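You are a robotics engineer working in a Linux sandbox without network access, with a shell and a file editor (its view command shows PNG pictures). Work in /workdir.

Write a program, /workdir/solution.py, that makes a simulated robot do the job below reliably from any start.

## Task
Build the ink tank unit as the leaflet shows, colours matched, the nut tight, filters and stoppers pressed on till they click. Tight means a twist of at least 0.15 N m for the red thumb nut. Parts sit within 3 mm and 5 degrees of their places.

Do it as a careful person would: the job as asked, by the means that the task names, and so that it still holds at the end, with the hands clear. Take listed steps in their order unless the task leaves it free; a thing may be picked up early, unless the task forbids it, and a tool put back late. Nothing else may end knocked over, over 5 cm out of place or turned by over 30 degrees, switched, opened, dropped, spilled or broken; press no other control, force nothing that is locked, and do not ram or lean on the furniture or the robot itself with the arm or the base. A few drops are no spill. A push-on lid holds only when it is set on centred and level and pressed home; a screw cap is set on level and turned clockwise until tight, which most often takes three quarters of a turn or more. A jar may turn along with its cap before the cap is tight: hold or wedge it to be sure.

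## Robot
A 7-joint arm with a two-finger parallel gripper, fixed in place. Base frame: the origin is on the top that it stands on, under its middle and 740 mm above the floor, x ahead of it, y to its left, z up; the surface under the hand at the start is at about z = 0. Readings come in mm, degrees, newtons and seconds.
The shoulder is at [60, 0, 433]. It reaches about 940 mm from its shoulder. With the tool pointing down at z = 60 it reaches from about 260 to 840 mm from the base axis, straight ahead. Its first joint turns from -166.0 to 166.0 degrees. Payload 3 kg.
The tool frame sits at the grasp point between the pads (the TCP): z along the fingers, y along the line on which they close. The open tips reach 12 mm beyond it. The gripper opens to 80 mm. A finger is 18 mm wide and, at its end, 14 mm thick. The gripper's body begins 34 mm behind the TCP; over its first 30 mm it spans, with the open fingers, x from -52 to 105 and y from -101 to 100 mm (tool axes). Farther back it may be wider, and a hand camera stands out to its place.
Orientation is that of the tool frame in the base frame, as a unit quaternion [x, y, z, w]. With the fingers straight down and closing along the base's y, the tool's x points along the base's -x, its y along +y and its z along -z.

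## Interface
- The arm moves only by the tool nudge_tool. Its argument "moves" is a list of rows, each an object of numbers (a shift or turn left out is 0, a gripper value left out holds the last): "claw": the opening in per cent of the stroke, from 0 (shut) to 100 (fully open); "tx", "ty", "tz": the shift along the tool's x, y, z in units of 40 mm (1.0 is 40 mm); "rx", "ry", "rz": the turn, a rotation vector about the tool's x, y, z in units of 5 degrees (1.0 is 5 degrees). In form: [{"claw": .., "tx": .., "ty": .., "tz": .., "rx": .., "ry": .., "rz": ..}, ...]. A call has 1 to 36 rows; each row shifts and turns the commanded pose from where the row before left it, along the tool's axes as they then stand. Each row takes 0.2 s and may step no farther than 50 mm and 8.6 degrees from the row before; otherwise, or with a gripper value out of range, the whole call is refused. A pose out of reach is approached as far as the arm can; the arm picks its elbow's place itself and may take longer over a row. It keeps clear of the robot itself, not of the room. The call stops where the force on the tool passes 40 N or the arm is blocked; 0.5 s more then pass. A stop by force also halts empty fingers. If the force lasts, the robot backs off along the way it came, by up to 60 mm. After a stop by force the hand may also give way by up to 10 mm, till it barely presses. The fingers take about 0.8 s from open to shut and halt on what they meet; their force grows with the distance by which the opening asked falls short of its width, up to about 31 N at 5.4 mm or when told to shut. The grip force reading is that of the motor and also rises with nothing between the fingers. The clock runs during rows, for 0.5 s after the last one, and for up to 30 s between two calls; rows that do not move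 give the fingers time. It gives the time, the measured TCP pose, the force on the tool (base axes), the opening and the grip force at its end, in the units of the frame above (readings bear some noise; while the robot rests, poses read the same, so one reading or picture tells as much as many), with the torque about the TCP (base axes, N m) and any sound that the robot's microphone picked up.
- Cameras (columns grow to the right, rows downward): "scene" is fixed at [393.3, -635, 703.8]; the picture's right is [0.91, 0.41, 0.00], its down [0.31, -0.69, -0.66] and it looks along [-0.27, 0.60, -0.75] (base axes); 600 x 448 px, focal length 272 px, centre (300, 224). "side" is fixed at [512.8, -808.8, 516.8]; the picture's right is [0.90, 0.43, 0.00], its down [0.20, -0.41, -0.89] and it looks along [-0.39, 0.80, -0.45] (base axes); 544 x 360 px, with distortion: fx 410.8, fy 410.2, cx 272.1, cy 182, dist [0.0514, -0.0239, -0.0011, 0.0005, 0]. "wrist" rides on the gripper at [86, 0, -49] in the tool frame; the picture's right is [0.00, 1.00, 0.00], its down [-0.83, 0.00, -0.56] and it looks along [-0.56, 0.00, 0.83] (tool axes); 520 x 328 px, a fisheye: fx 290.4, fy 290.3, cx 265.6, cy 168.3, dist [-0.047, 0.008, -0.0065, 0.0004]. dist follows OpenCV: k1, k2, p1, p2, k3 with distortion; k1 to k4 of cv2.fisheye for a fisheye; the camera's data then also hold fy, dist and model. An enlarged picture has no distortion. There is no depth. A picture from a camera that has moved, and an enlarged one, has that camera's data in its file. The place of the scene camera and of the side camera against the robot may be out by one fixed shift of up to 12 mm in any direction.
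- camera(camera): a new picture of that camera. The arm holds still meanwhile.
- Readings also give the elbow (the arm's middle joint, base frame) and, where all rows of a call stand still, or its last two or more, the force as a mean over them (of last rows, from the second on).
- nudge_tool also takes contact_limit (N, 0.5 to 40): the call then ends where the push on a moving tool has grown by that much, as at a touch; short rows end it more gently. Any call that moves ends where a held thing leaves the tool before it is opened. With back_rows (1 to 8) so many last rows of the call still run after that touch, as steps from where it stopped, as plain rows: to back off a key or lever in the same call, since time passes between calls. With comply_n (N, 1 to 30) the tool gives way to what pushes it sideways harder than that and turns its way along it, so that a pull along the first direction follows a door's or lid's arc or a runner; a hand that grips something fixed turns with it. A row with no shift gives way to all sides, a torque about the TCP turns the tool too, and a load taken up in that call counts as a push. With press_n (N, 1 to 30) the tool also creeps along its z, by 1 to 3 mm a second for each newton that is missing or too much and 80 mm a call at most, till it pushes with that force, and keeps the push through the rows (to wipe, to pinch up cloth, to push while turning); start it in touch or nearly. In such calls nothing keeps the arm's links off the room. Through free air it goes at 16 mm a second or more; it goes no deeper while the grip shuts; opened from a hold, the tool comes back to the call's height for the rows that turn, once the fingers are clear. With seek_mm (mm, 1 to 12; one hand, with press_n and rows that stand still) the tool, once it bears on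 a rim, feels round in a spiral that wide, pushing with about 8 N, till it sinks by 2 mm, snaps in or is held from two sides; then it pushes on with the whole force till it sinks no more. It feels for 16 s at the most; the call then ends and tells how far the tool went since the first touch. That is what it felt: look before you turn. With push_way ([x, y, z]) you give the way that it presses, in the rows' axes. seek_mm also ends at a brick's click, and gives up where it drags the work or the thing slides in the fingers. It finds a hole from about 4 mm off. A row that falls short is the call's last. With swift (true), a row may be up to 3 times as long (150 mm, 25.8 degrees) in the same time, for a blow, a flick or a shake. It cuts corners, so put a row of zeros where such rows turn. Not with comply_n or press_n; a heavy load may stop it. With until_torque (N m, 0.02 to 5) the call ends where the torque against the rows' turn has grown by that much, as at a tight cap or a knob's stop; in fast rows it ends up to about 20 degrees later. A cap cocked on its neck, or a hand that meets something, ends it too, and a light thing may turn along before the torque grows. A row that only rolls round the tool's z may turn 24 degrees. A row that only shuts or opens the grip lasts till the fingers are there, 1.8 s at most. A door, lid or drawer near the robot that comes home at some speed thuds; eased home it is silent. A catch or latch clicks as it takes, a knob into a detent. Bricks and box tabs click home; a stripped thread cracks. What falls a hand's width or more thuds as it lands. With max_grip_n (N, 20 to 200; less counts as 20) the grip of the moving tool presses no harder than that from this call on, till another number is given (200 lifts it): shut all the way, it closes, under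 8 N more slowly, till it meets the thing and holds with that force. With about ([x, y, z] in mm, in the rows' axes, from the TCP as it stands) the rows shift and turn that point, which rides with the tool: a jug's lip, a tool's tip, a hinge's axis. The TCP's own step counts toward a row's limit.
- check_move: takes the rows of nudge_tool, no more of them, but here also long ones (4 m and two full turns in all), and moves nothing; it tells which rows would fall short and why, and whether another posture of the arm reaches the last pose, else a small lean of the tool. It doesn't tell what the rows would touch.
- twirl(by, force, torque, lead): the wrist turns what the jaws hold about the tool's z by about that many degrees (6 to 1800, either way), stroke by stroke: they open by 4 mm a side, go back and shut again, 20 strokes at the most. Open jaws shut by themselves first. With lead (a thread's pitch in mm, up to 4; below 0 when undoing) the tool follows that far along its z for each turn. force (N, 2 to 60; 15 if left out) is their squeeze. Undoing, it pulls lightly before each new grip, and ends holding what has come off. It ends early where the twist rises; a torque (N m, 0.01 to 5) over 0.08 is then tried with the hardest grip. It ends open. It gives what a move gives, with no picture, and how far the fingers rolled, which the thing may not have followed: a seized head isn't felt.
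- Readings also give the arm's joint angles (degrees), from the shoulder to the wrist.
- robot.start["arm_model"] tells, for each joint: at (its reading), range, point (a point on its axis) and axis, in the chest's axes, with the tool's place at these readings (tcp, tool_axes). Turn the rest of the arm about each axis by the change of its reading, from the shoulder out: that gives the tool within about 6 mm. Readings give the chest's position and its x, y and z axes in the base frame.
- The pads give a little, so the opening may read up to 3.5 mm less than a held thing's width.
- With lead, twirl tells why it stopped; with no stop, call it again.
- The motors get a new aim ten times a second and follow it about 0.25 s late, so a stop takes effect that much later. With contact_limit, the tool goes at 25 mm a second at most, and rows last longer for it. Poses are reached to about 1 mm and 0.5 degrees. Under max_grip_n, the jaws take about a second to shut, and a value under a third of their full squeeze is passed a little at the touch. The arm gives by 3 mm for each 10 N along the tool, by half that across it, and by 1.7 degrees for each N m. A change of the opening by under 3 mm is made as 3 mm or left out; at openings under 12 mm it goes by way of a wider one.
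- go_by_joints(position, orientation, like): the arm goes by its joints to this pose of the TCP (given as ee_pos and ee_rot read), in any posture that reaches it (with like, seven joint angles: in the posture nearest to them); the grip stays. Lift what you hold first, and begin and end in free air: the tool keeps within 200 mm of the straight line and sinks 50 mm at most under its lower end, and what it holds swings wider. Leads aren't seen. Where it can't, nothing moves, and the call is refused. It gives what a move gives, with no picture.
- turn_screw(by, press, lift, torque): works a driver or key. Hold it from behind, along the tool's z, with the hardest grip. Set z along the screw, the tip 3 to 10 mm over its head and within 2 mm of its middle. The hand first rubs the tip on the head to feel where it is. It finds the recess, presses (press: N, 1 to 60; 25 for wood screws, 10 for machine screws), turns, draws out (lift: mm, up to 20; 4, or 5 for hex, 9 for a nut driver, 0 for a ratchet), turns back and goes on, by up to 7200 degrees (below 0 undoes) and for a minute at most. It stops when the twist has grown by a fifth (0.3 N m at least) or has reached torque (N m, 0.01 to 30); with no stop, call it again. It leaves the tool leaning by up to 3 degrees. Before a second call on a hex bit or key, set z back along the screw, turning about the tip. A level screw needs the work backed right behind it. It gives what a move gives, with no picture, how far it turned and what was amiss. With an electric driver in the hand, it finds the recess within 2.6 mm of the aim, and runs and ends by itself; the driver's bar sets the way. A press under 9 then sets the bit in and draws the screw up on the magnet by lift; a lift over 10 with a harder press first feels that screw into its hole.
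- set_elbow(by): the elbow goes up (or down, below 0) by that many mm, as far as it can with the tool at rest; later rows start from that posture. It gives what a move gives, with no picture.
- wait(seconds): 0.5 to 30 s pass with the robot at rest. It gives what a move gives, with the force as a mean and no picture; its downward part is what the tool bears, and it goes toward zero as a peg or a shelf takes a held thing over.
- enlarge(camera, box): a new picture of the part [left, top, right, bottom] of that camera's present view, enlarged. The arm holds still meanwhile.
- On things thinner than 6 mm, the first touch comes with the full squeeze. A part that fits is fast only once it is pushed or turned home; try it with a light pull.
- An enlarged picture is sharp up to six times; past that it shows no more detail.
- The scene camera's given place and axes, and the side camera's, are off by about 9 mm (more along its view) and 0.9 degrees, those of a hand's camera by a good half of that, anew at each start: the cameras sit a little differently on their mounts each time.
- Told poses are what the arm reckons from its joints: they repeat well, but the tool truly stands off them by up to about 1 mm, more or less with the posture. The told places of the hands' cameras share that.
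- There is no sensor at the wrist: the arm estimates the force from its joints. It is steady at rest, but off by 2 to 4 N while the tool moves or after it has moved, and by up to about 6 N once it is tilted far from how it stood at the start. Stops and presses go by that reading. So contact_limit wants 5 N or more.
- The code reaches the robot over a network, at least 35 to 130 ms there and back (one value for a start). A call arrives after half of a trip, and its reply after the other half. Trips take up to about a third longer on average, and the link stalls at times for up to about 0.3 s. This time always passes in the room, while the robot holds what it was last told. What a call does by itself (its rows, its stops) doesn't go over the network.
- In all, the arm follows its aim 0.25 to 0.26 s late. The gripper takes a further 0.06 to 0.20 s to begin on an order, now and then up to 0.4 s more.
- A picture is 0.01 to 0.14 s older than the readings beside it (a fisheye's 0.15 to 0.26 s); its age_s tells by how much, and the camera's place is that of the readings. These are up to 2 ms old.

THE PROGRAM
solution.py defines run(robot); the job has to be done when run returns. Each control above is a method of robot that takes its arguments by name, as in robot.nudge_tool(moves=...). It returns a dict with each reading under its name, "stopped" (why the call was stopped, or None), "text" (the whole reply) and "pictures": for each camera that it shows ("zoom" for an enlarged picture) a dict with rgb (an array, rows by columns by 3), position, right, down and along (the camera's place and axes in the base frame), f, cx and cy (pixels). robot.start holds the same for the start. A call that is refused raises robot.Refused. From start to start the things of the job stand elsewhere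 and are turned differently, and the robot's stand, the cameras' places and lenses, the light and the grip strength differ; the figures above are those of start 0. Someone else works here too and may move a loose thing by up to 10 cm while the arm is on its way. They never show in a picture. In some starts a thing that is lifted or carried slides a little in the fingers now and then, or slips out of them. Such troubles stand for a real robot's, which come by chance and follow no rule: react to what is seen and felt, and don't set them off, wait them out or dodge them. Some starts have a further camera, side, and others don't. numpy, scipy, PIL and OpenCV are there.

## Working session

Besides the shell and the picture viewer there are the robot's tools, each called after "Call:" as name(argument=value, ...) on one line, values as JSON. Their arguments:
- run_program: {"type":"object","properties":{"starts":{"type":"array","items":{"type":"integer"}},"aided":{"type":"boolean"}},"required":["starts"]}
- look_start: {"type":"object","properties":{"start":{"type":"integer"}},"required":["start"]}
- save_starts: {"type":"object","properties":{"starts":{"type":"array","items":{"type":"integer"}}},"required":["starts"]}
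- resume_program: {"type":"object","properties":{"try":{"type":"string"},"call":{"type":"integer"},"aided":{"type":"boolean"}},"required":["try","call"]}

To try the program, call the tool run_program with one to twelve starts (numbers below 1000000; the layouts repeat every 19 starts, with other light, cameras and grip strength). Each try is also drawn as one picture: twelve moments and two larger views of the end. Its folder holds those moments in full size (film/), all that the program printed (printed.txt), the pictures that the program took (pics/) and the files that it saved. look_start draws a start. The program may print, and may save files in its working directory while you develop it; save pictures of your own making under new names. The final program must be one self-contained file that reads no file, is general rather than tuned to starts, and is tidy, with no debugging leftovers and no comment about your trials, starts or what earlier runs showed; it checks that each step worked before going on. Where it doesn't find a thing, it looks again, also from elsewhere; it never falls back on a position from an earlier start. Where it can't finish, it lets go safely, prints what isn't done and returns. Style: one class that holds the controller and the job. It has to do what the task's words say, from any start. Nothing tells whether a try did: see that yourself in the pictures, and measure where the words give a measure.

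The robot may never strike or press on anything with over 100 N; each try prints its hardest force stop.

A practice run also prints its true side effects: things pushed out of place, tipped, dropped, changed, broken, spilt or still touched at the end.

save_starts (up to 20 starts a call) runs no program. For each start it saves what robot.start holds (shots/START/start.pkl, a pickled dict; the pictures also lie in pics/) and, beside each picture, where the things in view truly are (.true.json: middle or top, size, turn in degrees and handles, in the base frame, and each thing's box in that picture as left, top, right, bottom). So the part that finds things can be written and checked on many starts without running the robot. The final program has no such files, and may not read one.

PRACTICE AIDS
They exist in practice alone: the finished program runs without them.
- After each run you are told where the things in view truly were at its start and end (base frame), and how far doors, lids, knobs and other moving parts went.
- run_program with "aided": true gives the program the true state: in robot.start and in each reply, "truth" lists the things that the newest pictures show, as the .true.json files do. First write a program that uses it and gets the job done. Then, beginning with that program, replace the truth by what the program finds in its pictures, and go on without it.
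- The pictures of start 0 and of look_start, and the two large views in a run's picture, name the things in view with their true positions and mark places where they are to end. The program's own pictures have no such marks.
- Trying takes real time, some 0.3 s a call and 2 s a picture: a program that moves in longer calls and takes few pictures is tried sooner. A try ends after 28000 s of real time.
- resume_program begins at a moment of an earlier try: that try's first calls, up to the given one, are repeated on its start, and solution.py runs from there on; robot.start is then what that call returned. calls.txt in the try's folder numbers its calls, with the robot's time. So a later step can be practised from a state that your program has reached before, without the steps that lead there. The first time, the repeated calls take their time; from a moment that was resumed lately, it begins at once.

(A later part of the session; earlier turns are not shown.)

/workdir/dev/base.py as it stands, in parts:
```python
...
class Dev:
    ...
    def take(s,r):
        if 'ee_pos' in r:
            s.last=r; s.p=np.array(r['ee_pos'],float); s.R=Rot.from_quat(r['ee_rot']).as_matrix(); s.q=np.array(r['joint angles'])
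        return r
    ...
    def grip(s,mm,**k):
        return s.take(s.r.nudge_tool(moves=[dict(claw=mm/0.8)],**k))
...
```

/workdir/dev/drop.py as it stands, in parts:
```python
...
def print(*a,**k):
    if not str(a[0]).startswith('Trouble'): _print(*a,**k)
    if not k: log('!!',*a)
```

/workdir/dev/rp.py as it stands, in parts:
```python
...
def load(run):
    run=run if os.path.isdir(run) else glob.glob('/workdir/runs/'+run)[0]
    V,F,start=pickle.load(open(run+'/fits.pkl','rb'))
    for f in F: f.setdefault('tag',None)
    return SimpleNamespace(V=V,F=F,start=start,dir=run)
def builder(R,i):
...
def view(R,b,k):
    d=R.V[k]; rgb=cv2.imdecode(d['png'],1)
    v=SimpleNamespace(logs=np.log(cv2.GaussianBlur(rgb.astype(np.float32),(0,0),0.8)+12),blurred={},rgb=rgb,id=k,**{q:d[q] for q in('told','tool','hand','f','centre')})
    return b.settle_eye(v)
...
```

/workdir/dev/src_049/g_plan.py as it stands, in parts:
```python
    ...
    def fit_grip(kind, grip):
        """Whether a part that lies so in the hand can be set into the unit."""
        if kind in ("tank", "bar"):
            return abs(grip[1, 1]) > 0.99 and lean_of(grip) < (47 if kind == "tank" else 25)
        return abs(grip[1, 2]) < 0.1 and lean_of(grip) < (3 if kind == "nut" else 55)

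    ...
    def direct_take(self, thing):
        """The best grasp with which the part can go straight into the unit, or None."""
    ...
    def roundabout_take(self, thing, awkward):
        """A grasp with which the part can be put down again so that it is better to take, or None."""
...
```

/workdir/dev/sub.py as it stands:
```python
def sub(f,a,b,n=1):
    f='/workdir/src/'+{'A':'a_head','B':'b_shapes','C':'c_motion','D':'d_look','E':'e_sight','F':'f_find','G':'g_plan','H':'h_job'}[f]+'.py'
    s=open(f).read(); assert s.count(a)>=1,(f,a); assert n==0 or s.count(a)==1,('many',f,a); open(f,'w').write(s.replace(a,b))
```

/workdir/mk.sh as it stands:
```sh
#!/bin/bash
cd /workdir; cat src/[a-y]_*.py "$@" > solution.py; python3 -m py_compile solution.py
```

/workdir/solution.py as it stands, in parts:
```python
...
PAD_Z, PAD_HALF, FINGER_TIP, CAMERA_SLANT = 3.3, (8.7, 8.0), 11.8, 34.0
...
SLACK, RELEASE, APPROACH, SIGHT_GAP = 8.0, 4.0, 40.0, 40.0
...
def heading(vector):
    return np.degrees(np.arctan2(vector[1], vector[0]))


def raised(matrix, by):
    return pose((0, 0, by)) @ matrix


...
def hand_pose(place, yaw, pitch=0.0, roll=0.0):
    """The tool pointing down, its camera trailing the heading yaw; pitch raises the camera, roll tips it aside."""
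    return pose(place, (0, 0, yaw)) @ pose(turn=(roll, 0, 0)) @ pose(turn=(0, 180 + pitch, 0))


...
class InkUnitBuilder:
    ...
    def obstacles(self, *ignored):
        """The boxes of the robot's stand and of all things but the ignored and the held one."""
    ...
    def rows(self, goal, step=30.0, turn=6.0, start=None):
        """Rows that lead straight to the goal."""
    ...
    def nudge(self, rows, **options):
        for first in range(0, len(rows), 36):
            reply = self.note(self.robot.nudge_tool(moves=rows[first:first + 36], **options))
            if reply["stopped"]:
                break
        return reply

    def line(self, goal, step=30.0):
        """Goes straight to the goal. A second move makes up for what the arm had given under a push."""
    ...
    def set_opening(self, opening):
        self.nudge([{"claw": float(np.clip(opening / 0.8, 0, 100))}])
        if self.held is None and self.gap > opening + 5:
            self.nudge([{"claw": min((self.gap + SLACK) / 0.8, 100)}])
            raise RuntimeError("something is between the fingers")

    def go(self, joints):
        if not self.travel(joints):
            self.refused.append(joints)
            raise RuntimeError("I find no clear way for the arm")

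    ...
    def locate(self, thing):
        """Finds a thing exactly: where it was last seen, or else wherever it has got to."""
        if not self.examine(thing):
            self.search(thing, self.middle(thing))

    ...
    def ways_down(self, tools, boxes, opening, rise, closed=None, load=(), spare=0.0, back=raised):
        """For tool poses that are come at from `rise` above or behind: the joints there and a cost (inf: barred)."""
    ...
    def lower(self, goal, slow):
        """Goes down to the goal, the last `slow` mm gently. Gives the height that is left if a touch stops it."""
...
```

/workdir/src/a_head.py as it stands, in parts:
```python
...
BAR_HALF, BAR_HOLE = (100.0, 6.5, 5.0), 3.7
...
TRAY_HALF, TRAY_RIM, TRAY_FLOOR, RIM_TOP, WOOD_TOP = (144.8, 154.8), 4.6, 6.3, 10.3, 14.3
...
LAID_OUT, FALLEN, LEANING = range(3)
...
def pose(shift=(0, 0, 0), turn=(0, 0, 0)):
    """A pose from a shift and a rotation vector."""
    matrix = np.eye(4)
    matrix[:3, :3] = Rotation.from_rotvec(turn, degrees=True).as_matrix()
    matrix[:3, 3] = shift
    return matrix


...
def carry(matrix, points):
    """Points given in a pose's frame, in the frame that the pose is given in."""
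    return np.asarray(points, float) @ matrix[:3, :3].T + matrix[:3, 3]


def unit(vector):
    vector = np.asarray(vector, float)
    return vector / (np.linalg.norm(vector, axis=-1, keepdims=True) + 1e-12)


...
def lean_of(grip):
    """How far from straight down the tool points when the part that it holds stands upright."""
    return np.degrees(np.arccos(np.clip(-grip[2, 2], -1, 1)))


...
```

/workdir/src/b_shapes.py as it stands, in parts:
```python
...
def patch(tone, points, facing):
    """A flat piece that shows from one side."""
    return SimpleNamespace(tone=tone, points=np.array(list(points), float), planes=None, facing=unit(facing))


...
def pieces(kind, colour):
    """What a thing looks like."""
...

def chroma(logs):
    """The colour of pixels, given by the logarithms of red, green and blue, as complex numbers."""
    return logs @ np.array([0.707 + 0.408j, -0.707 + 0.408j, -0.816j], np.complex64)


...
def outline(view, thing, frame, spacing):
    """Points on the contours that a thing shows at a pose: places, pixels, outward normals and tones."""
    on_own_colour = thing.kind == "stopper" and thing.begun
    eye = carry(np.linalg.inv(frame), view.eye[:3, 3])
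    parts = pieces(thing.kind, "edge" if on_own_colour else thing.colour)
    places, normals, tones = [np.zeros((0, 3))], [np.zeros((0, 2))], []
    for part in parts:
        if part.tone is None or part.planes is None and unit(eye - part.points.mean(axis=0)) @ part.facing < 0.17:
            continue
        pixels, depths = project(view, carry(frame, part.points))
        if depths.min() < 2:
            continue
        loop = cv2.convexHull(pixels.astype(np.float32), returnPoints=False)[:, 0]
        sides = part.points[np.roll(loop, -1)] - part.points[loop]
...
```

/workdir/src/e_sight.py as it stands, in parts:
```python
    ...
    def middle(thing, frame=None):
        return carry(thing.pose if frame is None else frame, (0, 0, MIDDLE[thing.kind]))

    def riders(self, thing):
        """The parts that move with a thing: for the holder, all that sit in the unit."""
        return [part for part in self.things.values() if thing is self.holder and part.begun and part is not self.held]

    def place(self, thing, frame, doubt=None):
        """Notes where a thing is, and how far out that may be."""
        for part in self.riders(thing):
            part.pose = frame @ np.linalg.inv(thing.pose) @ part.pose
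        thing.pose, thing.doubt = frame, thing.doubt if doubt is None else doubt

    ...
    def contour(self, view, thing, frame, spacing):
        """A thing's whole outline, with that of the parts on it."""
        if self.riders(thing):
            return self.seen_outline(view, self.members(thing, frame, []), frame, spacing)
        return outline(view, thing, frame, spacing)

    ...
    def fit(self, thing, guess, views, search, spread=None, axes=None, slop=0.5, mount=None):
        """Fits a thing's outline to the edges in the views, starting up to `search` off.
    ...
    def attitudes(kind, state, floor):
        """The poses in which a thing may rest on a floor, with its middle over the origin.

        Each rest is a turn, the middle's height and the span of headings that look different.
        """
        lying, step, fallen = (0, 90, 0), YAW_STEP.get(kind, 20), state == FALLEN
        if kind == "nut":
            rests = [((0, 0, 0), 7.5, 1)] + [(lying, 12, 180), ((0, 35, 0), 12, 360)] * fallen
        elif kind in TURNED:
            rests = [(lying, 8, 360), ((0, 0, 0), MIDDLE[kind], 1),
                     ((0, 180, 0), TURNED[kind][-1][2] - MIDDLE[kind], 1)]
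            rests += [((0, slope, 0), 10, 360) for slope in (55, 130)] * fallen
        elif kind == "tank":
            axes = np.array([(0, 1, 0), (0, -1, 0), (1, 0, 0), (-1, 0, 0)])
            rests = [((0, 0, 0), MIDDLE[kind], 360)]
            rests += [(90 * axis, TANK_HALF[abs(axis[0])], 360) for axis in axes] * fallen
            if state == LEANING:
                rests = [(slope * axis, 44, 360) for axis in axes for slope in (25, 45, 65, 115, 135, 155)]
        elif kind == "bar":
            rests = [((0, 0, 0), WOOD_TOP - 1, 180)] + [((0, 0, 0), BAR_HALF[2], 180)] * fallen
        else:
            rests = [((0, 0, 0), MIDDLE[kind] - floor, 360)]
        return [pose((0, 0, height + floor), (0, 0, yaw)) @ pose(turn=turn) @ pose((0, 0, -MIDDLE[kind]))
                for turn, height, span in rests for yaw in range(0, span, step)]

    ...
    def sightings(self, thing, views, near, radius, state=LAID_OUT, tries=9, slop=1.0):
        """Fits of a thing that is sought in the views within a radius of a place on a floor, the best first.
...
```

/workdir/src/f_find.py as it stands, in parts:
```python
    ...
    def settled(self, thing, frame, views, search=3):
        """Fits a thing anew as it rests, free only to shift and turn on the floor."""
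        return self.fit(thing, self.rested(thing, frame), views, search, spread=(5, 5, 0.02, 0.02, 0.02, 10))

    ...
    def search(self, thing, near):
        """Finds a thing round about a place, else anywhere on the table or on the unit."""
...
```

View /tmp/b.png

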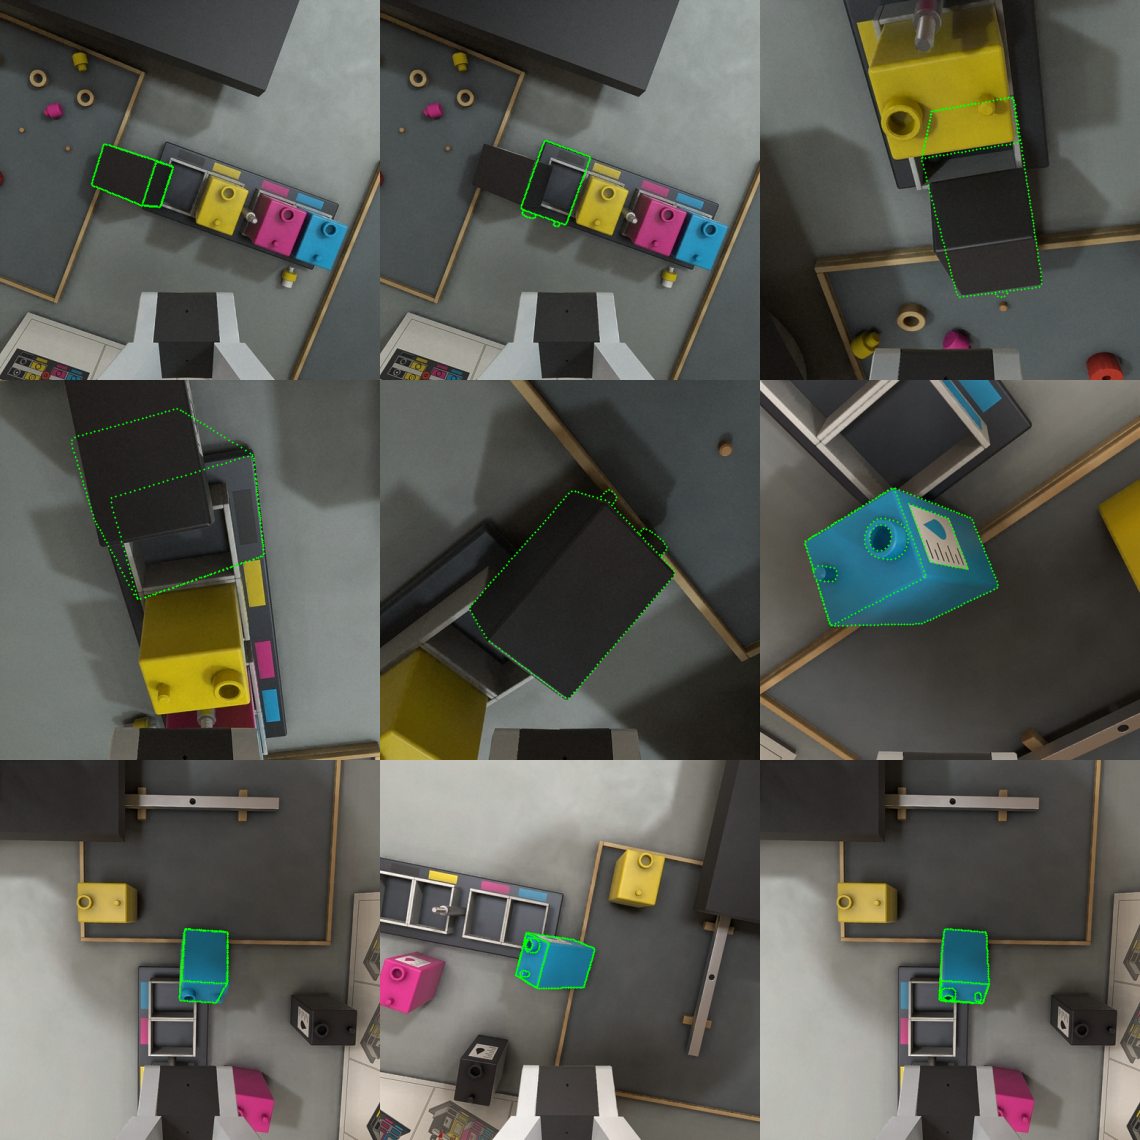

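```bash
cd /workdir; cat dev/mkx.py; python3 - <<'E'
import sys; sys.path.insert(0,'dev')
from sub import *
sub('E','''        if self.riders(thing):
            fits.append(self.fit(thing, thing.pose''','''        if self.riders(thing) or state == LEANING and thing.pose is not None:
            fits.append(self.fit(thing, thing.pose''')
E
cat > /tmp/t2.py <<'E'
import sys,time; sys.path.insert(0,'/workdir/dev')
from rp import *
for run,ids in (('049_start105',(189,)),('049_start113',(59,))):
    R=load(run)
    for i in ids:
        f=R.F[i]; b=builder(R,i); t=b.things[f['name']]; V=[view(R,b,k) for k in f['views']]
        kw=dict(f['kw']); kw['state']=int(kw.pop('fallen',0)); t0=time.time()
        F=b.sightings(t,V,*f['args'],**kw)
        s=b.settled(t,F[0].pose,V); print(F[0].share,s.share); b.place(t,s.pose,0.5)
        for fn in (lambda:b.direct_take(t),*[lambda a=a:b.roundabout_take(t,a) for a in range(3)]):
            t0=time.time(); r=fn(); print(run,r and (r.cost,r.width,r.tool[:3,2].round(2).tolist(),r.grip[:3,3],lean_of(r.grip)),time.time()-t0)
E
python3 /tmp/t2.py
```

```text
"""mkx.py run fit_index script -> builds solution.py that resumes with that state"""
import sys,base64,zlib,subprocess; sys.path.insert(0,'/workdir/dev')
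exec(open('/workdir/dev/s10.py').read().split('def plan')[0])
R=load(sys.argv[1]); i=int(sys.argv[2]); b=withtrays(R,i)
st={k:v for k,v in R.start.items() if k in('arm_model','chest position','ee_pos','ee_rot','finger_gap','joint angles')}
st['pictures']={'wrist':{k:v for k,v in R.start['pictures']['wrist'].items() if k!='rgb'}}
blob=base64.b85encode(zlib.compress(pickle.dumps((st,b.things,b.mount,b.known_ground,b.held and b.held.name,None)))).decode()
open('/tmp/x_state.py','w').write('''
def resumed(robot):
    import base64,zlib
    st,things,mount,ground,held,home=pickle.loads(zlib.decompress(base64.b85decode(%r)))
    st['pictures']['wrist']['rgb']=np.zeros((328,520,3))
    class W:
        start=st
        def __getattr__(s,k): return getattr(robot,k)
    b=InkUnitBuilder(Spy(W()))
    for n,t in things.items(): vars(b.things[n]).update(vars(t))
    b.mount,b.known_ground,b.held=mount,ground,held and b.things[held]; b.rest(); return b
def run(robot):
    b=resumed(robot)
    try: experiment(b)
    finally: pickle.dump((VIEWS,FITS,b.robot.start),open('fits.pkl','wb'))
def experiment(b): b.build()
'''%blob)
subprocess.run(['./mk.sh','dev/log.py','/tmp/x_state.py']+sys.argv[3:],cwd='/workdir')
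0.823907100142993 0.7722821463287745
049_start105 None 0.012961626052856445
049_start105 (np.float64(10.574039141476959), 50.0, [-0.02, 0.62, -0.79], array([65.1, -0. , 14.3]), np.float64(80.38702743621761)) 0.7398426532745361
049_start105 (np.float64(13.634674299593744), 50.0, [-0.27, 0.7, -0.66], array([66.3,  0.2, 27. ]), np.float64(71.26376281866592)) 0.9526262283325195
049_start105 (np.float64(9.449683261737148), 50.0, [-0.03, 0.79, -0.62], array([59.7, -0. , 45. ]), np.float64(66.38702743621758)) 4.677764892578125
0.8305270888875222 0.7374377752291108
049_start113 (np.float64(5.229011745513143), 50.0, [-0.61, 0.06, -0.79], array([10.3, -0. , 73.5]), np.float64(8.343492375174458)) 0.13752079010009766
049_start113 (np.float64(3.0319636182776586), 50.0, [0.0, -0.0, -1.0], array([47.8, -0. , 48.9]), np.float64(46.3434923751745)) 0.3834664821624756
049_start113 (np.float64(3.0319636182776586), 50.0, [0.0, -0.0, -1.0], array([47.8, -0. , 48.9]), np.float64(46.3434923751745)) 0.7793443202972412
049_start113 (np.float64(3.465343464050101), 50.0, [-0.0, 0.0, -1.0], array([-22.6,  -0.8,  44.3]), np.float64(46.3434923751745)) 2.7150321006774902
```

```bash
cd /workdir; for d in runs/04[6-8]*; do awk '/^== clamp bar/{f=1} /^== thumb/{f=0} f' $d/log.txt | grep -E "take[0-9]+ cost|sight_unit" | head -2 | cut -c1-110 | tr '\n' ' ' | cut -c1-190; echo; done; cat dev/s10.py | head -20
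```

```text
  take150 cost 2.9 w 13 tool z [-0.0, 0.0, -1.0] at [286.5 360.2  22.6] part in hand [0.  0.  4.3] 0.3s   fit153 sight_unit holder share 0.75 ev 4.6 moved [ 0.7 -0.9 -0.6] [-0.   0.  -0.5]  

  take152 cost 2.7 w 13 tool z [-0.0, 0.0, -1.0] at [286.4 459.5  22. ] part in hand [-0.   0.   4.3] 0.3s   fit155 sight_unit holder share 0.63 ev 3.0 moved [-0.5  0.1 -0.5] [0.  0.  0.1]  

  take149 cost 4.7 w 13 tool z [-0.0, -0.0, -1.0] at [ 90.6 286.5  22.4] part in hand [-0.   0.   4.3] 0.1s   fit152 sight_unit holder share 0.67 ev 3.4 moved [-0.7 -0.4  0.3] [-0.  -0.   0.

  take137 cost 6.4 w 13 tool z [0.12, 0.12, -0.98] at [738.6 406.4  23.4] part in hand [-0.   0.1  5.1] 0.2s   fit140 sight_unit holder share 0.74 ev 5.6 moved [-0.3 -0.7 -0.7] [-0.  -0.  -0

  take148 cost 2.9 w 13 tool z [-0.0, 0.0, -1.0] at [287.6 360.5  23. ] part in hand [0.  0.  4.3] 0.3s   fit151 sight_unit holder share 0.72 ev 4.9 moved [-0.   0.9 -0.1] [0.  0.  0.4]  

  take145 cost 4.5 w 13 tool z [-0.0, -0.0, -1.0] at [140.2 286.4  22.1] part in hand [0.  0.  4.3] 0.1s   fit148 sight_unit holder share 0.63 ev 3.9 moved [ 0.5  0.6 -0.7] [ 0.   0.  -0.6] 

  take151 cost 2.6 w 13 tool z [-0.0, -0.0, -1.0] at [285.6 560.1  22.8] part in hand [0.  0.  4.3] 0.1s   fit154 sight_unit holder share 0.63 ev 3.1 moved [-0.9 -0.3 -0.6] [-0.   0.   0.4] 


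  take169 cost 8.1 w 13 tool z [-0.29, -0.05, -0.96] at [231.6 174.4  25.1] part in hand [-0.8 -0.4  6.4] 0.2s   fit181 sight_unit holder share 0.66 ev 4.0 moved [-0.  -0.  -0.6] [-0.   0.  

  take159 cost 2.9 w 13 tool z [-0.0, -0.0, -1.0] at [286.2 360.6  23. ] part in hand [-0.  -0.   4.3] 0.3s   fit171 sight_unit holder share 0.68 ev 4.3 moved [ 0.   0.  -0.6] [ 0.  -0.   0.

  take190 cost 2.9 w 13 tool z [-0.0, -0.0, -1.0] at [286.4 360.1  21.2] part in hand [0.  0.  4.3] 0.3s   fit193 sight_unit holder share 0.75 ev 5.8 moved [ 0.8  0.1 -1.2] [ 0.  -0.  -0.2] 

  take173 cost 4.7 w 13 tool z [0.0, -0.0, -1.0] at [ 89.9 285.9  23.1] part in hand [-0.   0.   4.3] 0.1s   fit176 sight_unit holder share 0.74 ev 4.7 moved [ 0.2  0.3 -0.4] [-0.  0.  0.]  

  take153 cost 2.9 w 13 tool z [-0.0, 0.0, -1.0] at [286.3 359.9  23.2] part in hand [-0.  -0.   4.3] 0.3s   fit156 sight_unit holder share 0.61 ev 3.0 moved [ 0.2 -0.1 -0.4] [0.  0.  0.1]  

  take140 cost 8.4 w 13 tool z [-0.17, -0.24, -0.96] at [190.8 237.   25.1] part in hand [-0.9 -0.5  6.8] 0.1s   fit152 sight_unit holder share 0.60 ev 3.7 moved [-0.6 -0.3 -1. ] [-0.  -0.  

  take141 cost 4.7 w 13 tool z [0.0, -0.0, -1.0] at [ 89.9 286.3  22.9] part in hand [ 0.  -0.   4.3] 0.1s   fit144 sight_unit holder share 0.69 ev 5.0 moved [-0.4  0.1 -0.9] [-0.   0.   0.2

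  take130 cost 2.9 w 13 tool z [-0.0, 0.0, -1.0] at [286.4 360.3  22.7] part in hand [ 0.  -0.   4.3] 0.2s   fit133 sight_unit holder share 0.80 ev 6.7 moved [ 0.1  0.4 -0.7] [ 0.  0. -0.]  

  take161 cost 2.9 w 13 tool z [-0.0, 0.0, -1.0] at [287.4 359.5  22.7] part in hand [ 0.  -0.   4.3] 0.3s   fit164 sight_unit holder share 0.73 ev 5.6 moved [ 0.5  0.8 -0.6] [ 0.   0.  -0.1

  take182 cost 2.9 w 13 tool z [-0.0, 0.0, -1.0] at [286.8 358.9  22.7] part in hand [0.  0.  4.3] 0.3s   fit185 sight_unit holder share 0.57 ev 2.6 moved [ 0.2 -0.4 -0.5] [0.  0.  0.3]  

  take160 cost 2.7 w 13 tool z [-0.0, 0.0, -1.0] at [286.4 461.3  23.1] part in hand [-0.   0.   4.3] 0.3s   fit163 sight_unit holder share 0.81 ev 6.8 moved [ 0.8 -0.2 -0.7] [ 0.  -0.   0.1

  take140 cost 4.5 w 13 tool z [0.0, -0.0, -1.0] at [140.2 286.3  21.9] part in hand [0.  0.  4.3] 0.1s   fit143 sight_unit holder share 0.60 ev 3.1 moved [ 0.2  0.2 -0.8] [0.  0.  0.6]  

  take141 cost 2.9 w 13 tool z [-0.0, -0.0, -1.0] at [285.9 359.7  22.5] part in hand [-0.   0.   4.3] 0.2s   fit144 sight_unit holder share 0.70 ev 4.1 moved [-0.4 -1.7 -0.6] [0.  0.  0.1] 

  take144 cost 4.5 w 13 tool z [-0.0, -0.0, -1.0] at [140.6 286.2  23.1] part in hand [ 0.  -0.   4.3] 0.1s   fit156 sight_unit holder share 0.60 ev 3.0 moved [ 0.  -0.3 -0.7] [ 0.  -0.   0.

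  take148 cost 2.9 w 13 tool z [-0.0, 0.0, -1.0] at [286.9 359.8  23. ] part in hand [-0.  -0.   4.3] 0.3s   fit160 sight_unit holder share 0.72 ev 5.1 moved [-0.4  0.3 -0.7] [0.  0.  0.1]  

  take132 cost 2.9 w 13 tool z [-0.0, 0.0, -1.0] at [285.4 360.1  22.7] part in hand [-0.   0.   4.3] 0.3s   fit135 sight_unit holder share 0.65 ev 3.6 moved [-0.3 -0.9 -0. ] [-0.   0.   0.2

  take153 cost 2.7 w 13 tool z [-0.0, 0.0, -1.0] at [286.2 459.6  22.7] part in hand [-0.  -0.   4.3] 0.3s   fit165 sight_unit holder share 0.63 ev 2.9 moved [-0.1  0.1 -0.3] [0.  0.  0.1]  

  take165 cost 6.4 w 13 tool z [0.12, 0.12, -0.98] at [740.3 404.9  23.4] part in hand [0.  0.  4.5] 0.2s   fit168 sight_unit holder share 0.66 ev 3.5 moved [-0.8 -0.6 -0. ] [ 0.   0.  -0.1]

  take155 cost 4.6 w 13 tool z [-0.0, -0.0, -1.0] at [139.9 285.7  22.9] part in hand [ 0.  -0.   4.3] 0.1s   fit158 sight_unit holder share 0.58 ev 2.4 moved [-0.   0.3  0. ] [-0.   0.  -0.

  take158 cost 2.6 w 13 tool z [-0.0, -0.0, -1.0] at [285.8 559.8  22.5] part in hand [0.  0.  4.3] 0.1s   fit161 sight_unit holder share 0.75 ev 5.7 moved [ 0.1 -0.7 -0.6] [ 0.   0.1 -0.2] 

  take152 cost 8.1 w 13 tool z [-0.29, -0.05, -0.96] at [231.6 173.1  25.1] part in hand [-0.8 -0.4  6.6] 0.2s   fit164 sight_unit holder share 0.62 ev 4.0 moved [ 0.2  0.4 -0.8] [-0.  0.  0

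  take152 cost 2.9 w 13 tool z [-0.0, -0.0, -1.0] at [286.3 360.6  22.8] part in hand [ 0.  -0.   4.3] 0.3s   fit155 sight_unit holder share 0.76 ev 6.0 moved [ 0.7  0.7 -0.2] [-0.  -0.  -0.

  take153 cost 2.9 w 13 tool z [-0.0, 0.0, -1.0] at [286.5 360.4  23.4] part in hand [ 0.  -0.   4.3] 0.3s   fit156 sight_unit holder share 0.61 ev 3.3 moved [-0.1  1.2 -0.5] [-0.  -0.   0.3

  take183 cost 4.7 w 13 tool z [0.0, -0.0, -1.0] at [ 90.  286.3  22.7] part in hand [-0.   0.   4.3] 0.1s   fit186 sight_unit holder share 0.61 ev 3.4 moved [-0.4  0.3 -0.6] [-0.  -0.   0.1

  take165 cost 2.9 w 13 tool z [-0.0, -0.0, -1.0] at [285.7 360.6  23. ] part in hand [-0.  -0.   4.3] 0.3s   fit168 sight_unit holder share 0.74 ev 5.2 moved [ 0.3  0.7 -0.3] [-0.  -0.  -0.

  take124 cost 8.3 w 13 tool z [-0.17, -0.24, -0.96] at [190.2 236.9  25.1] part in hand [-0.8 -0.4  6.4] 0.1s   fit136 sight_unit holder share 0.65 ev 4.4 moved [-0.4 -0.2 -0.7] [ 0.  -0.  

import sys,time; sys.path.insert(0,'/workdir/dev')
from rp import *
def withtrays(R,i):
    b=builder(R,i)
    if b.trays[0].pose is None:
        j=[i for i,f in enumerate(R.F) if f['tag']=='survey'][0]; b0=builder(R,j); b0.find_trays([view(R,b0,k) for k in R.F[j]['views']])
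        for t,u in zip(b.trays,b0.trays): t.pose,t.doubt=u.pose,u.doubt
    b.known_ground=cv2.convexHull(np.vstack([b.known_ground[:,0],corners(b.floors()[1:])[:,:2]]).astype(np.float32))
    return b
def plan(b,t):
    t0=time.time(); k=b.direct_take(t); s='direct'
    if k is None:
        try: k=b.roundabout_take(t)
        except RuntimeError as e: print(t.name,e); return
        for n,rests in enumerate(b.resting_poses(t)):
            L=b.laying(t,k.grip,k.width,*rests)
            if L: break
        g=L.tool@k.grip; s='set %d cost %.1f goal %s axis %s tool z %.0f'%(n,L.cost,b.middle(t,g),g[:3,2].round(2).tolist(),np.degrees(np.arccos(-L.tool[2,2])))
    else: s+=' set cost %.1f'%b.setting(t,k.grip,k.width).cost
    print(t.name,b.middle(t),'cost %.1f pitch %.0f'%(k.cost,np.degrees(np.arccos(-k.tool[2,2]))),s,'%.1fs'%(time.time()-t0))
```

```bash
cd /workdir; cat > /tmp/t3.py <<'E'
import sys,time,re; sys.path.insert(0,'/workdir/dev')
from rp import *
for d in sorted(glob.glob('/workdir/runs/04[6-9]*')):
    L=open(d+'/log.txt').read()
    m=re.search(r'== clamp bar.*?take(\d+) cost ([\d.]+)',L,re.S)
    if not m or float(m[2])<6 or not os.path.exists(d+'/fits.pkl'): continue
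    R=load(d); b=builder(R,int(m[1])); t=b.things['clamp bar']; k=b.direct_take(t)
    print(d[-12:],k and (round(k.cost,1),k.grip[:3,2].round(2).tolist()))
R=load('049_start115'); b=builder(R,188); k=b.direct_take(b.things['clamp bar']); print(k and (k.cost,k.grip[:3,2].round(2).tolist()))
E
python3 /tmp/t3.py
```

```text
/046_start62 (np.float64(6.4), [0.0, -0.0, -1.0])
/046_start71 (np.float64(8.1), [0.24, 0.0, -0.97])
/047_start77 (np.float64(8.4), [0.24, 0.0, -0.97])
/048_start81 (np.float64(6.4), [-0.0, -0.0, -1.0])
/048_start90 (np.float64(8.1), [0.24, 0.0, -0.97])
/048_start96 (np.float64(8.3), [0.24, 0.0, -0.97])
049_start109 (np.float64(8.1), [0.24, 0.0, -0.97])
049_start115 (np.float64(8.5), [0.24, 0.0, -0.97])
049_start119 (np.float64(6.4), [-0.0, -0.0, -1.0])
(np.float64(4.139372284674467), [-0.2, 0.0, -0.98])
```

```bash
cd /workdir; python3 - <<'E'
import sys; sys.path.insert(0,'dev')
from sub import *
sub('G','''        """Whether a part that lies so in the hand can be set into the unit."""
        if kind in ("tank", "bar"):
            return abs(grip[1, 1]) > 0.99 and lean_of(grip) < (47 if kind == "tank" else 25)
''','''        """Whether a part that lies so in the hand can be set in. A bar that is tilted up to the camera hides the unit."""
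        if kind == "bar":
            return abs(grip[1, 1]) > 0.99 and lean_of(grip) < 25 and grip[0, 2] > -0.11
        if kind == "tank":
            return abs(grip[1, 1]) > 0.99 and lean_of(grip) < 47
''')
sub('B','''    if kind == "bar":
        x, y, z = BAR_HALF
''','''    if kind == "bar":
        x, y, z = BAR_HALF
        if colour == "flanks":
            return [patch("white", product((0.5 - x, x - 0.5), [side * y], (0.1 - z, z - 0.1)), (0, side, 0))
                    for side in (-1, 1)]
''')
sub('B','''    on_own_colour = thing.kind == "stopper" and thing.begun
    eye = carry(np.linalg.inv(frame), view.eye[:3, 3])
    parts = pieces(thing.kind, "edge" if on_own_colour else thing.colour)
''','''    eye, parts = carry(np.linalg.inv(frame), view.eye[:3, 3]), pieces(thing.kind, guise(thing, frame))
''')
sub('B','''def chroma(logs):''','''def guise(thing, frame):
    """What a thing shows by: its colour, but a stopper on its tank only by edges and a toppled bar by its flanks."""
    if thing.kind == "stopper" and thing.begun:
        return "edge"
    return "flanks" if thing.kind == "bar" and abs(frame[2, 1]) > 0.7 else thing.colour


def chroma(logs):''')
sub('E','''            rests = [((0, 0, 0), WOOD_TOP - 1, 180)] + [((0, 0, 0), BAR_HALF[2], 180)] * fallen
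''','''            rests = [((0, 0, 0), WOOD_TOP - 1, 180)] + [((0, 0, 0), BAR_HALF[2], 180), ((90, 0, 0), 9, 180)] * fallen
''')
E
cat > /tmp/t4.py <<'E'
import sys,time,re; sys.path.insert(0,'/workdir/dev')
from rp import *
R=load('049_start106')
for i in (202,205,206,207,208,209,210,211,214,216):
    f=R.F[i]; b=builder(R,i); t=b.things[f['name']]; V=[view(R,b,k) for k in f['views']]
    kw=dict(f['kw']); kw['state']=int(kw.pop('fallen',0)); t0=time.time()
    F=b.sightings(t,V,*f['args'],**kw)
    print(i,f['tag'],['%.2f/%.1f'%(x.share,x.evidence) for x in F[:4]],b.middle(t,F[0].pose),[x.pose[:3,2].round(2).tolist() for x in F[:3]],'%.1fs'%(time.time()-t0))
for run,ids in (('049_start109',(214,)),('049_start118',(163,166)),('049_start119',(219,222)),('049_start115',(184,))):
  R=load(run)
  for i in ids:
    f=R.F[i]; b=builder(R,i); t=b.things[f['name']]; V=[view(R,b,k) for k in f['views']]
    kw=dict(f['kw']); kw['state']=int(kw.pop('fallen',0)); t0=time.time()
    F=b.sightings(t,V,*f['args'],**kw)
    print(run,i,f['tag'],['%.2f/%.1f'%(x.share,x.evidence) for x in F[:4]],b.middle(t,F[0].pose),[x.pose[:3,2].round(2).tolist() for x in F[:4]],'%.1fs'%(time.time()-t0))
E
python3 /tmp/t4.py
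```

```text
202 search ['0.96/6.0', '0.65/2.7', '0.61/2.3', '0.53/1.4'] [345.3 257.2  14. ] [[0.88, 0.47, -0.0], [0.88, 0.47, -0.0], [0.88, 0.47, -0.0]] 3.3s
205 examine ['0.95/7.3', '0.84/6.6', '0.87/6.0', '0.58/2.7'] [346.8 258.4  10.7] [[0.88, 0.48, 0.04], [0.88, 0.48, 0.02], [0.88, 0.48, 0.05]] 1.4s
206 examine ['0.93/9.8', '0.94/9.0', '0.40/-0.0', '0.32/-1.6'] [346.4 258.   11.7] [[0.87, 0.48, 0.03], [0.88, 0.48, 0.05], [0.89, 0.46, 0.02]] 2.2s
207 examine ['0.48/1.2', '0.47/1.1', '0.47/0.1', '0.47/0.1'] [310.9   2.   12.8] [[-0.0, 0.0, 1.0], [-0.0, 0.0, 1.0], [-0.0, 0.0, 1.0]] 1.5s
208 examine ['0.48/1.6', '0.47/1.5', '0.48/1.4', '0.49/0.8'] [310.5   1.9  12.1] [[-0.0, -0.0, 1.0], [-0.0, -0.0, 1.0], [0.0, 1.0, 0.0]] 2.1s
209 examine ['0.88/7.3', '0.92/7.0', '0.52/2.0', '0.46/0.9'] [344.5 262.2   8.5] [[0.88, 0.48, 0.02], [0.88, 0.48, 0.05], [0.03, -0.02, 1.0]] 1.5s
210 examine ['0.90/9.3', '0.91/8.4', '0.70/5.5', '0.69/4.3'] [346.4 258.1  11.3] [[0.88, 0.48, 0.03], [0.88, 0.48, 0.05], [0.88, 0.48, 0.02]] 2.3s
211 search ['0.95/5.8', '0.84/3.9', '0.76/3.8', '0.69/3.1'] [348.1 257.3  16.7] [[0.88, 0.48, -0.0], [0.88, 0.48, -0.0], [0.88, 0.48, -0.0]] 3.8s
214 examine ['0.40/-0.0', '0.37/-0.5', '0.41/-0.8', '0.38/-1.4'] [312.4  10.4 108.6] [[-0.0, -1.0, -0.0], [0.0, 0.0, 1.0], [-0.0, -1.0, 0.0]] 1.6s
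216 examine ['0.46/0.9', '0.42/0.3', '0.46/-0.0', '0.43/-0.6'] [358.1   5.2  15.3] [[0.0, -0.0, 1.0], [0.0, -0.0, 1.0], [0.0, 0.0, 1.0]] 1.3s
049_start109 214 examine ['0.95/8.7', '0.96/7.9', '0.43/0.5', '0.44/-0.4'] [410.4  55.4  12.2] [[0.06, -0.05, 1.0], [0.05, -0.07, 1.0], [0.71, 0.71, 0.0], [0.71, 0.71, 0.01]] 1.5s
049_start118 163 search ['0.90/5.5', '0.70/3.3', '0.80/3.2', '0.79/3.2'] [347.  339.3  11.1] [[0.01, 0.0, 1.0], [0.0, 0.0, 1.0], [0.0, -0.0, 1.0], [0.0, 0.0, 1.0]] 3.3s
049_start118 166 examine ['0.94/8.5', '0.94/7.5', '0.43/0.5', '0.44/-0.4'] [346.9 339.   10.3] [[0.05, 0.0, 1.0], [0.06, -0.01, 1.0], [0.26, -0.97, -0.01], [0.26, -0.97, -0.03]] 1.1s
049_start119 219 search ['0.93/5.9', '0.67/3.1', '0.62/2.0', '0.52/1.3'] [779.6 447.7  11.7] [[-0.01, -0.0, 1.0], [-0.0, -0.0, 1.0], [0.0, -0.0, 1.0], [0.7, 0.71, -0.0]] 2.8s
049_start119 222 examine ['0.96/8.8', '0.96/7.9', '0.54/1.1', '0.27/-2.0'] [780.9 447.6  11.2] [[-0.0, -0.0, 1.0], [-0.01, -0.0, 1.0], [0.59, 0.8, 0.07], [0.71, 0.7, 0.01]] 0.8s
049_start115 184 examine ['0.92/8.2', '0.93/7.3', '0.52/1.8', '0.52/0.8'] [196.9 245.3  14.4] [[0.02, 0.04, 1.0], [0.03, 0.04, 1.0], [0.92, -0.39, 0.0], [0.92, -0.39, 0.0]] 1.2s
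```

```bash
cd /workdir; cat > dev/x3.py <<'E'

def experiment(b):
    bar=b.things['clamp bar']
    def show(tag):
        b.locate(bar); print(tag,b.middle(bar),'x',bar.pose[:3,0].round(2).tolist(),'z',bar.pose[:3,2].round(2).tolist(),'call',b.robot.n)
    def touch(point):
        hands=np.array([hand_pose((0,0,0),yaw,pitch) for yaw in heading(bar.pose[:3,0])+np.array((90,-90)) for pitch in (0,14,-14,28)])
        for h in hands: h[:3,3]=point-h[:3,:3]@(-8.7*np.sign(np.round(h[2,0],2)),0,FINGER_TIP)
        j,c=b.ways_down(hands,b.obstacles(bar),0,APPROACH); c+=np.tile([0,2,2,4],2); print(c)
        b.set_opening(0); b.go(j[c.argmin()]); return hands[c.argmin()]
    bar.pose=pose((346,258,12)); show('start')
    n=unit(np.cross(bar.pose[:3,0],(0,0,1))); n*=np.sign(n@(b.middle(bar)-b.middle(b.holder)))
    g=touch(b.middle(bar)+(0,0,6.5)); b.lower(raised(g,-3),8); 
    b.nudge(b.rows(pose(20*n)@b.tool,2.0),press_n=5,push_way=(-b.tool[2,:3]).tolist()); b.line(raised(b.tool,40),10); bar.pose=pose(20*n)@bar.pose; show('dragged 20')
    g=touch(b.middle(bar)+(0,0,3.5)-21*n); b.lower(g,4); b.nudge(b.rows(pose(24*n)@b.tool,3.0),contact_limit=10); b.line(raised(b.tool,40),10); bar.pose=pose(17*n)@bar.pose; show('pushed 17')
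    g=touch(b.middle(bar)+(0,0,5)); b.lower(raised(g,-3),8); 
    b.nudge(b.rows(pose(-30*n)@b.tool,2.0),press_n=5,push_way=(-b.tool[2,:3]).tolist()); b.line(raised(b.tool,40),10); bar.pose=pose(-20*n)@bar.pose; show('dragged -30')
E
python3 dev/mkx.py 049_start106 201 dev/x3.py; ls -la solution.py
```

```text
-rw-r--r-- 1 agent agent 125431 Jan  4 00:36 solution.py
```

Call:
resume_program(try="049_start106", call=450)

```text
start 106: the program ran to its end; ended at 850 s after 57 calls; force stops 0; side effects: none; picture: runs/051_start106/film.png
truly, at the start (base frame, mm): ink tank holder middle [266.0, 150.0, 53.0], turned -90.0 degrees; cyan ink tank middle [222.0, 408.0, 48.0], turned -167.0 degrees; magenta ink tank middle [366.0, 156.0, 42.0], turned -62.0 degrees; yellow ink tank middle [195.0, 340.0, 48.0], turned -90.0 degrees; black ink tank middle [320.0, 336.0, 48.0], turned -61.0 degrees; clamp bar middle [286.0, 460.0, 19.0], turned 0.0 degrees; cyan stopper middle [239.0, -137.0, 14.0], turned 36.0 degrees; cyan air filter middle [352.0, -119.0, 15.0], turned 126.0 degrees; magenta stopper middle [175.0, -103.0, 14.0], turned 8.0 degrees; magenta air filter middle [346.0, -298.0, 10.0], turned -34.0 degrees; yellow stopper middle [207.0, -339.0, 8.0], turned 60.0 degrees; yellow air filter middle [397.0, 64.0, 9.0], turned -83.0 degrees; black stopper middle [103.0, -202.0, 8.0], turned 99.0 degrees; black air filter middle [428.0, -91.0, 15.0], turned 173.0 degrees; red thumb nut middle [351.0, -215.0, 14.0], turned -60.0 degrees; ink fittings tray middle [306.0, -140.0, 8.0], turned -90.0 degrees
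truly, at the end (base frame, mm): ink tank holder middle [277.0, 142.0, 53.0], turned -83.0 degrees; cyan ink tank middle [268.0, 219.0, 52.0], turned -83.0 degrees; magenta ink tank middle [273.0, 173.0, 52.0], turned -83.0 degrees; yellow ink tank middle [280.0, 110.0, 52.0], turned -84.0 degrees; black ink tank middle [287.0, 64.0, 52.0], turned -83.0 degrees; clamp bar middle [347.0, 258.0, 14.0], turned 118.0 degrees; cyan stopper middle [239.0, -137.0, 14.0], turned 17.0 degrees; cyan air filter middle [352.0, -119.0, 15.0], turned 71.0 degrees; magenta stopper middle [175.0, -103.0, 14.0], turned 156.0 degrees; magenta air filter middle [346.0, -298.0, 10.0], turned -34.0 degrees; yellow stopper middle [207.0, -339.0, 8.0], turned 60.0 degrees; yellow air filter middle [414.0, 28.0, 9.0], turned 164.0 degrees; black stopper middle [103.0, -202.0, 8.0], turned 99.0 degrees; black air filter middle [428.0, -91.0, 15.0], turned 99.0 degrees; red thumb nut middle [351.0, -215.0, 14.0], turned -60.0 degrees; ink unit leaflet middle [581.0, 158.0, 133.0], turned -91.0 degrees
start [347.  257.7  13.2] x [-0.48, 0.87, 0.06] z [0.88, 0.48, 0.0] call 21
[3.5 inf 4.5 inf inf inf inf 6.1]
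dragged 20 [363.4 266.3  15.1] x [-0.48, 0.87, 0.08] z [0.87, 0.48, 0.03] call 35
[5.9 inf 4.7 inf inf inf inf 6.1]
pushed 17 [378.8 257.8  15.7] x [-0.46, 0.88, 0.09] z [0.89, 0.46, 0.05] call 46
[ 2.6  5.9  4.5 17.3  inf  6.4  inf  6.1]
dragged -30 [346.8 258.   14.4] x [-0.47, 0.88, 0.08] z [0.88, 0.48, 0.0] call 57
```

```bash
cd /workdir; cat > dev/x3.py <<'E'

def experiment(b):
    bar=b.things['clamp bar']
    def show(tag):
        b.locate(bar); print(tag,b.middle(bar),'x',bar.pose[:3,0].round(2).tolist(),'z',bar.pose[:3,2].round(2).tolist(),'call',b.robot.n)
    def touch(point):
        hands=np.array([hand_pose((0,0,0),yaw,pitch) for yaw in heading(bar.pose[:3,0])+np.array((90,-90)) for pitch in (-26,28,38)])
        for h in hands: h[:3,3]=point-h[:3,:3]@(-8.7*np.sign(np.round(h[2,0],2)),0,FINGER_TIP)
        j,c=b.ways_down(hands,b.obstacles(bar),0,APPROACH); print(c,hands[c.argmin()][:3,2])
        b.set_opening(0); b.go(j[c.argmin()]); return hands[c.argmin()]
    bar.pose=pose((346,258,12)); show('start')
    for k,(way,off) in enumerate(((30,2.0),(30,0),(-30,0))):
        n=unit(np.cross(bar.pose[:3,0],(0,0,1))); n*=np.sign(n@(b.middle(bar)-b.middle(b.holder)))*np.sign(way)
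        if abs(bar.pose[2,1])>0.7: off=2.5
        g=touch(b.middle(bar)+(0,0,6.5)+off*n); b.line(raised(g,30)); b.lower(raised(g,-4),8); 
        b.nudge(b.rows(pose(abs(way)*n)@b.tool,2.0),press_n=5,push_way=(-b.tool[2,:3]).tolist()); print(b.tool[:3,3]-g[:3,3]); b.line(raised(b.tool,40),10); bar.pose=pose(20*n)@bar.pose; show('dragged %d %s'%(way,off))
E
python3 dev/mkx.py 049_start106 201 dev/x3.py; ls -la solution.py
```

```text
-rw-r--r-- 1 agent agent 125209 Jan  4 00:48 solution.py
```

Call:
resume_program(try="049_start106", call=450)

```text
start 106: the program ran to its end; ended at 844 s after 57 calls; force stops 0; side effects: none; picture: runs/052_start106/film.png
truly, at the start (base frame, mm): ink tank holder middle [266.0, 150.0, 53.0], turned -90.0 degrees; cyan ink tank middle [222.0, 408.0, 48.0], turned -167.0 degrees; magenta ink tank middle [366.0, 156.0, 42.0], turned -62.0 degrees; yellow ink tank middle [195.0, 340.0, 48.0], turned -90.0 degrees; black ink tank middle [320.0, 336.0, 48.0], turned -61.0 degrees; clamp bar middle [286.0, 460.0, 19.0], turned 0.0 degrees; cyan stopper middle [239.0, -137.0, 14.0], turned 36.0 degrees; cyan air filter middle [352.0, -119.0, 15.0], turned 126.0 degrees; magenta stopper middle [175.0, -103.0, 14.0], turned 8.0 degrees; magenta air filter middle [346.0, -298.0, 10.0], turned -34.0 degrees; yellow stopper middle [207.0, -339.0, 8.0], turned 60.0 degrees; yellow air filter middle [397.0, 64.0, 9.0], turned -83.0 degrees; black stopper middle [103.0, -202.0, 8.0], turned 99.0 degrees; black air filter middle [428.0, -91.0, 15.0], turned 173.0 degrees; red thumb nut middle [351.0, -215.0, 14.0], turned -60.0 degrees; ink fittings tray middle [306.0, -140.0, 8.0], turned -90.0 degrees
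truly, at the end (base frame, mm): ink tank holder middle [277.0, 142.0, 53.0], turned -83.0 degrees; cyan ink tank middle [268.0, 219.0, 52.0], turned -83.0 degrees; magenta ink tank middle [273.0, 173.0, 52.0], turned -83.0 degrees; yellow ink tank middle [280.0, 110.0, 52.0], turned -84.0 degrees; black ink tank middle [287.0, 64.0, 52.0], turned -83.0 degrees; clamp bar middle [329.0, 246.0, 12.0], turned 122.0 degrees; cyan stopper middle [239.0, -137.0, 14.0], turned 17.0 degrees; cyan air filter middle [352.0, -119.0, 15.0], turned 71.0 degrees; magenta stopper middle [175.0, -103.0, 14.0], turned 156.0 degrees; magenta air filter middle [346.0, -298.0, 10.0], turned -34.0 degrees; yellow stopper middle [207.0, -339.0, 8.0], turned 60.0 degrees; yellow air filter middle [414.0, 28.0, 9.0], turned 164.0 degrees; black stopper middle [103.0, -202.0, 8.0], turned 99.0 degrees; black air filter middle [428.0, -91.0, 15.0], turned 99.0 degrees; red thumb nut middle [351.0, -215.0, 14.0], turned -60.0 degrees; ink unit leaflet middle [581.0, 158.0, 133.0], turned -91.0 degrees
start [347.  257.7  13.2] x [-0.48, 0.87, 0.06] z [0.88, 0.48, 0.0] call 21
[2.4 inf inf inf 2.1 2.1] [-0.5 -0.3 -0.8]
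[27.1 14.4 -9.2]
dragged 30 2.5 [346.3 256.9  13.7] x [-0.48, 0.87, 0.07] z [0.88, 0.48, 0.0] call 33
[2.4 inf inf inf 2.1 2.1] [-0.5 -0.3 -0.8]
[26.1 15.  -9.6]
dragged 30 2.5 [354.4 260.3  12.7] x [-0.49, 0.87, 0.07] z [0.01, -0.08, 1.0] call 45
[2.4 inf inf inf 2.1 2.1] [-0.5 -0.3 -0.8]
[-25.4 -15.2  -0.8]
dragged -30 0 [330.  245.9  11.1] x [-0.53, 0.84, 0.06] z [0.03, -0.05, 1.0] call 57
```

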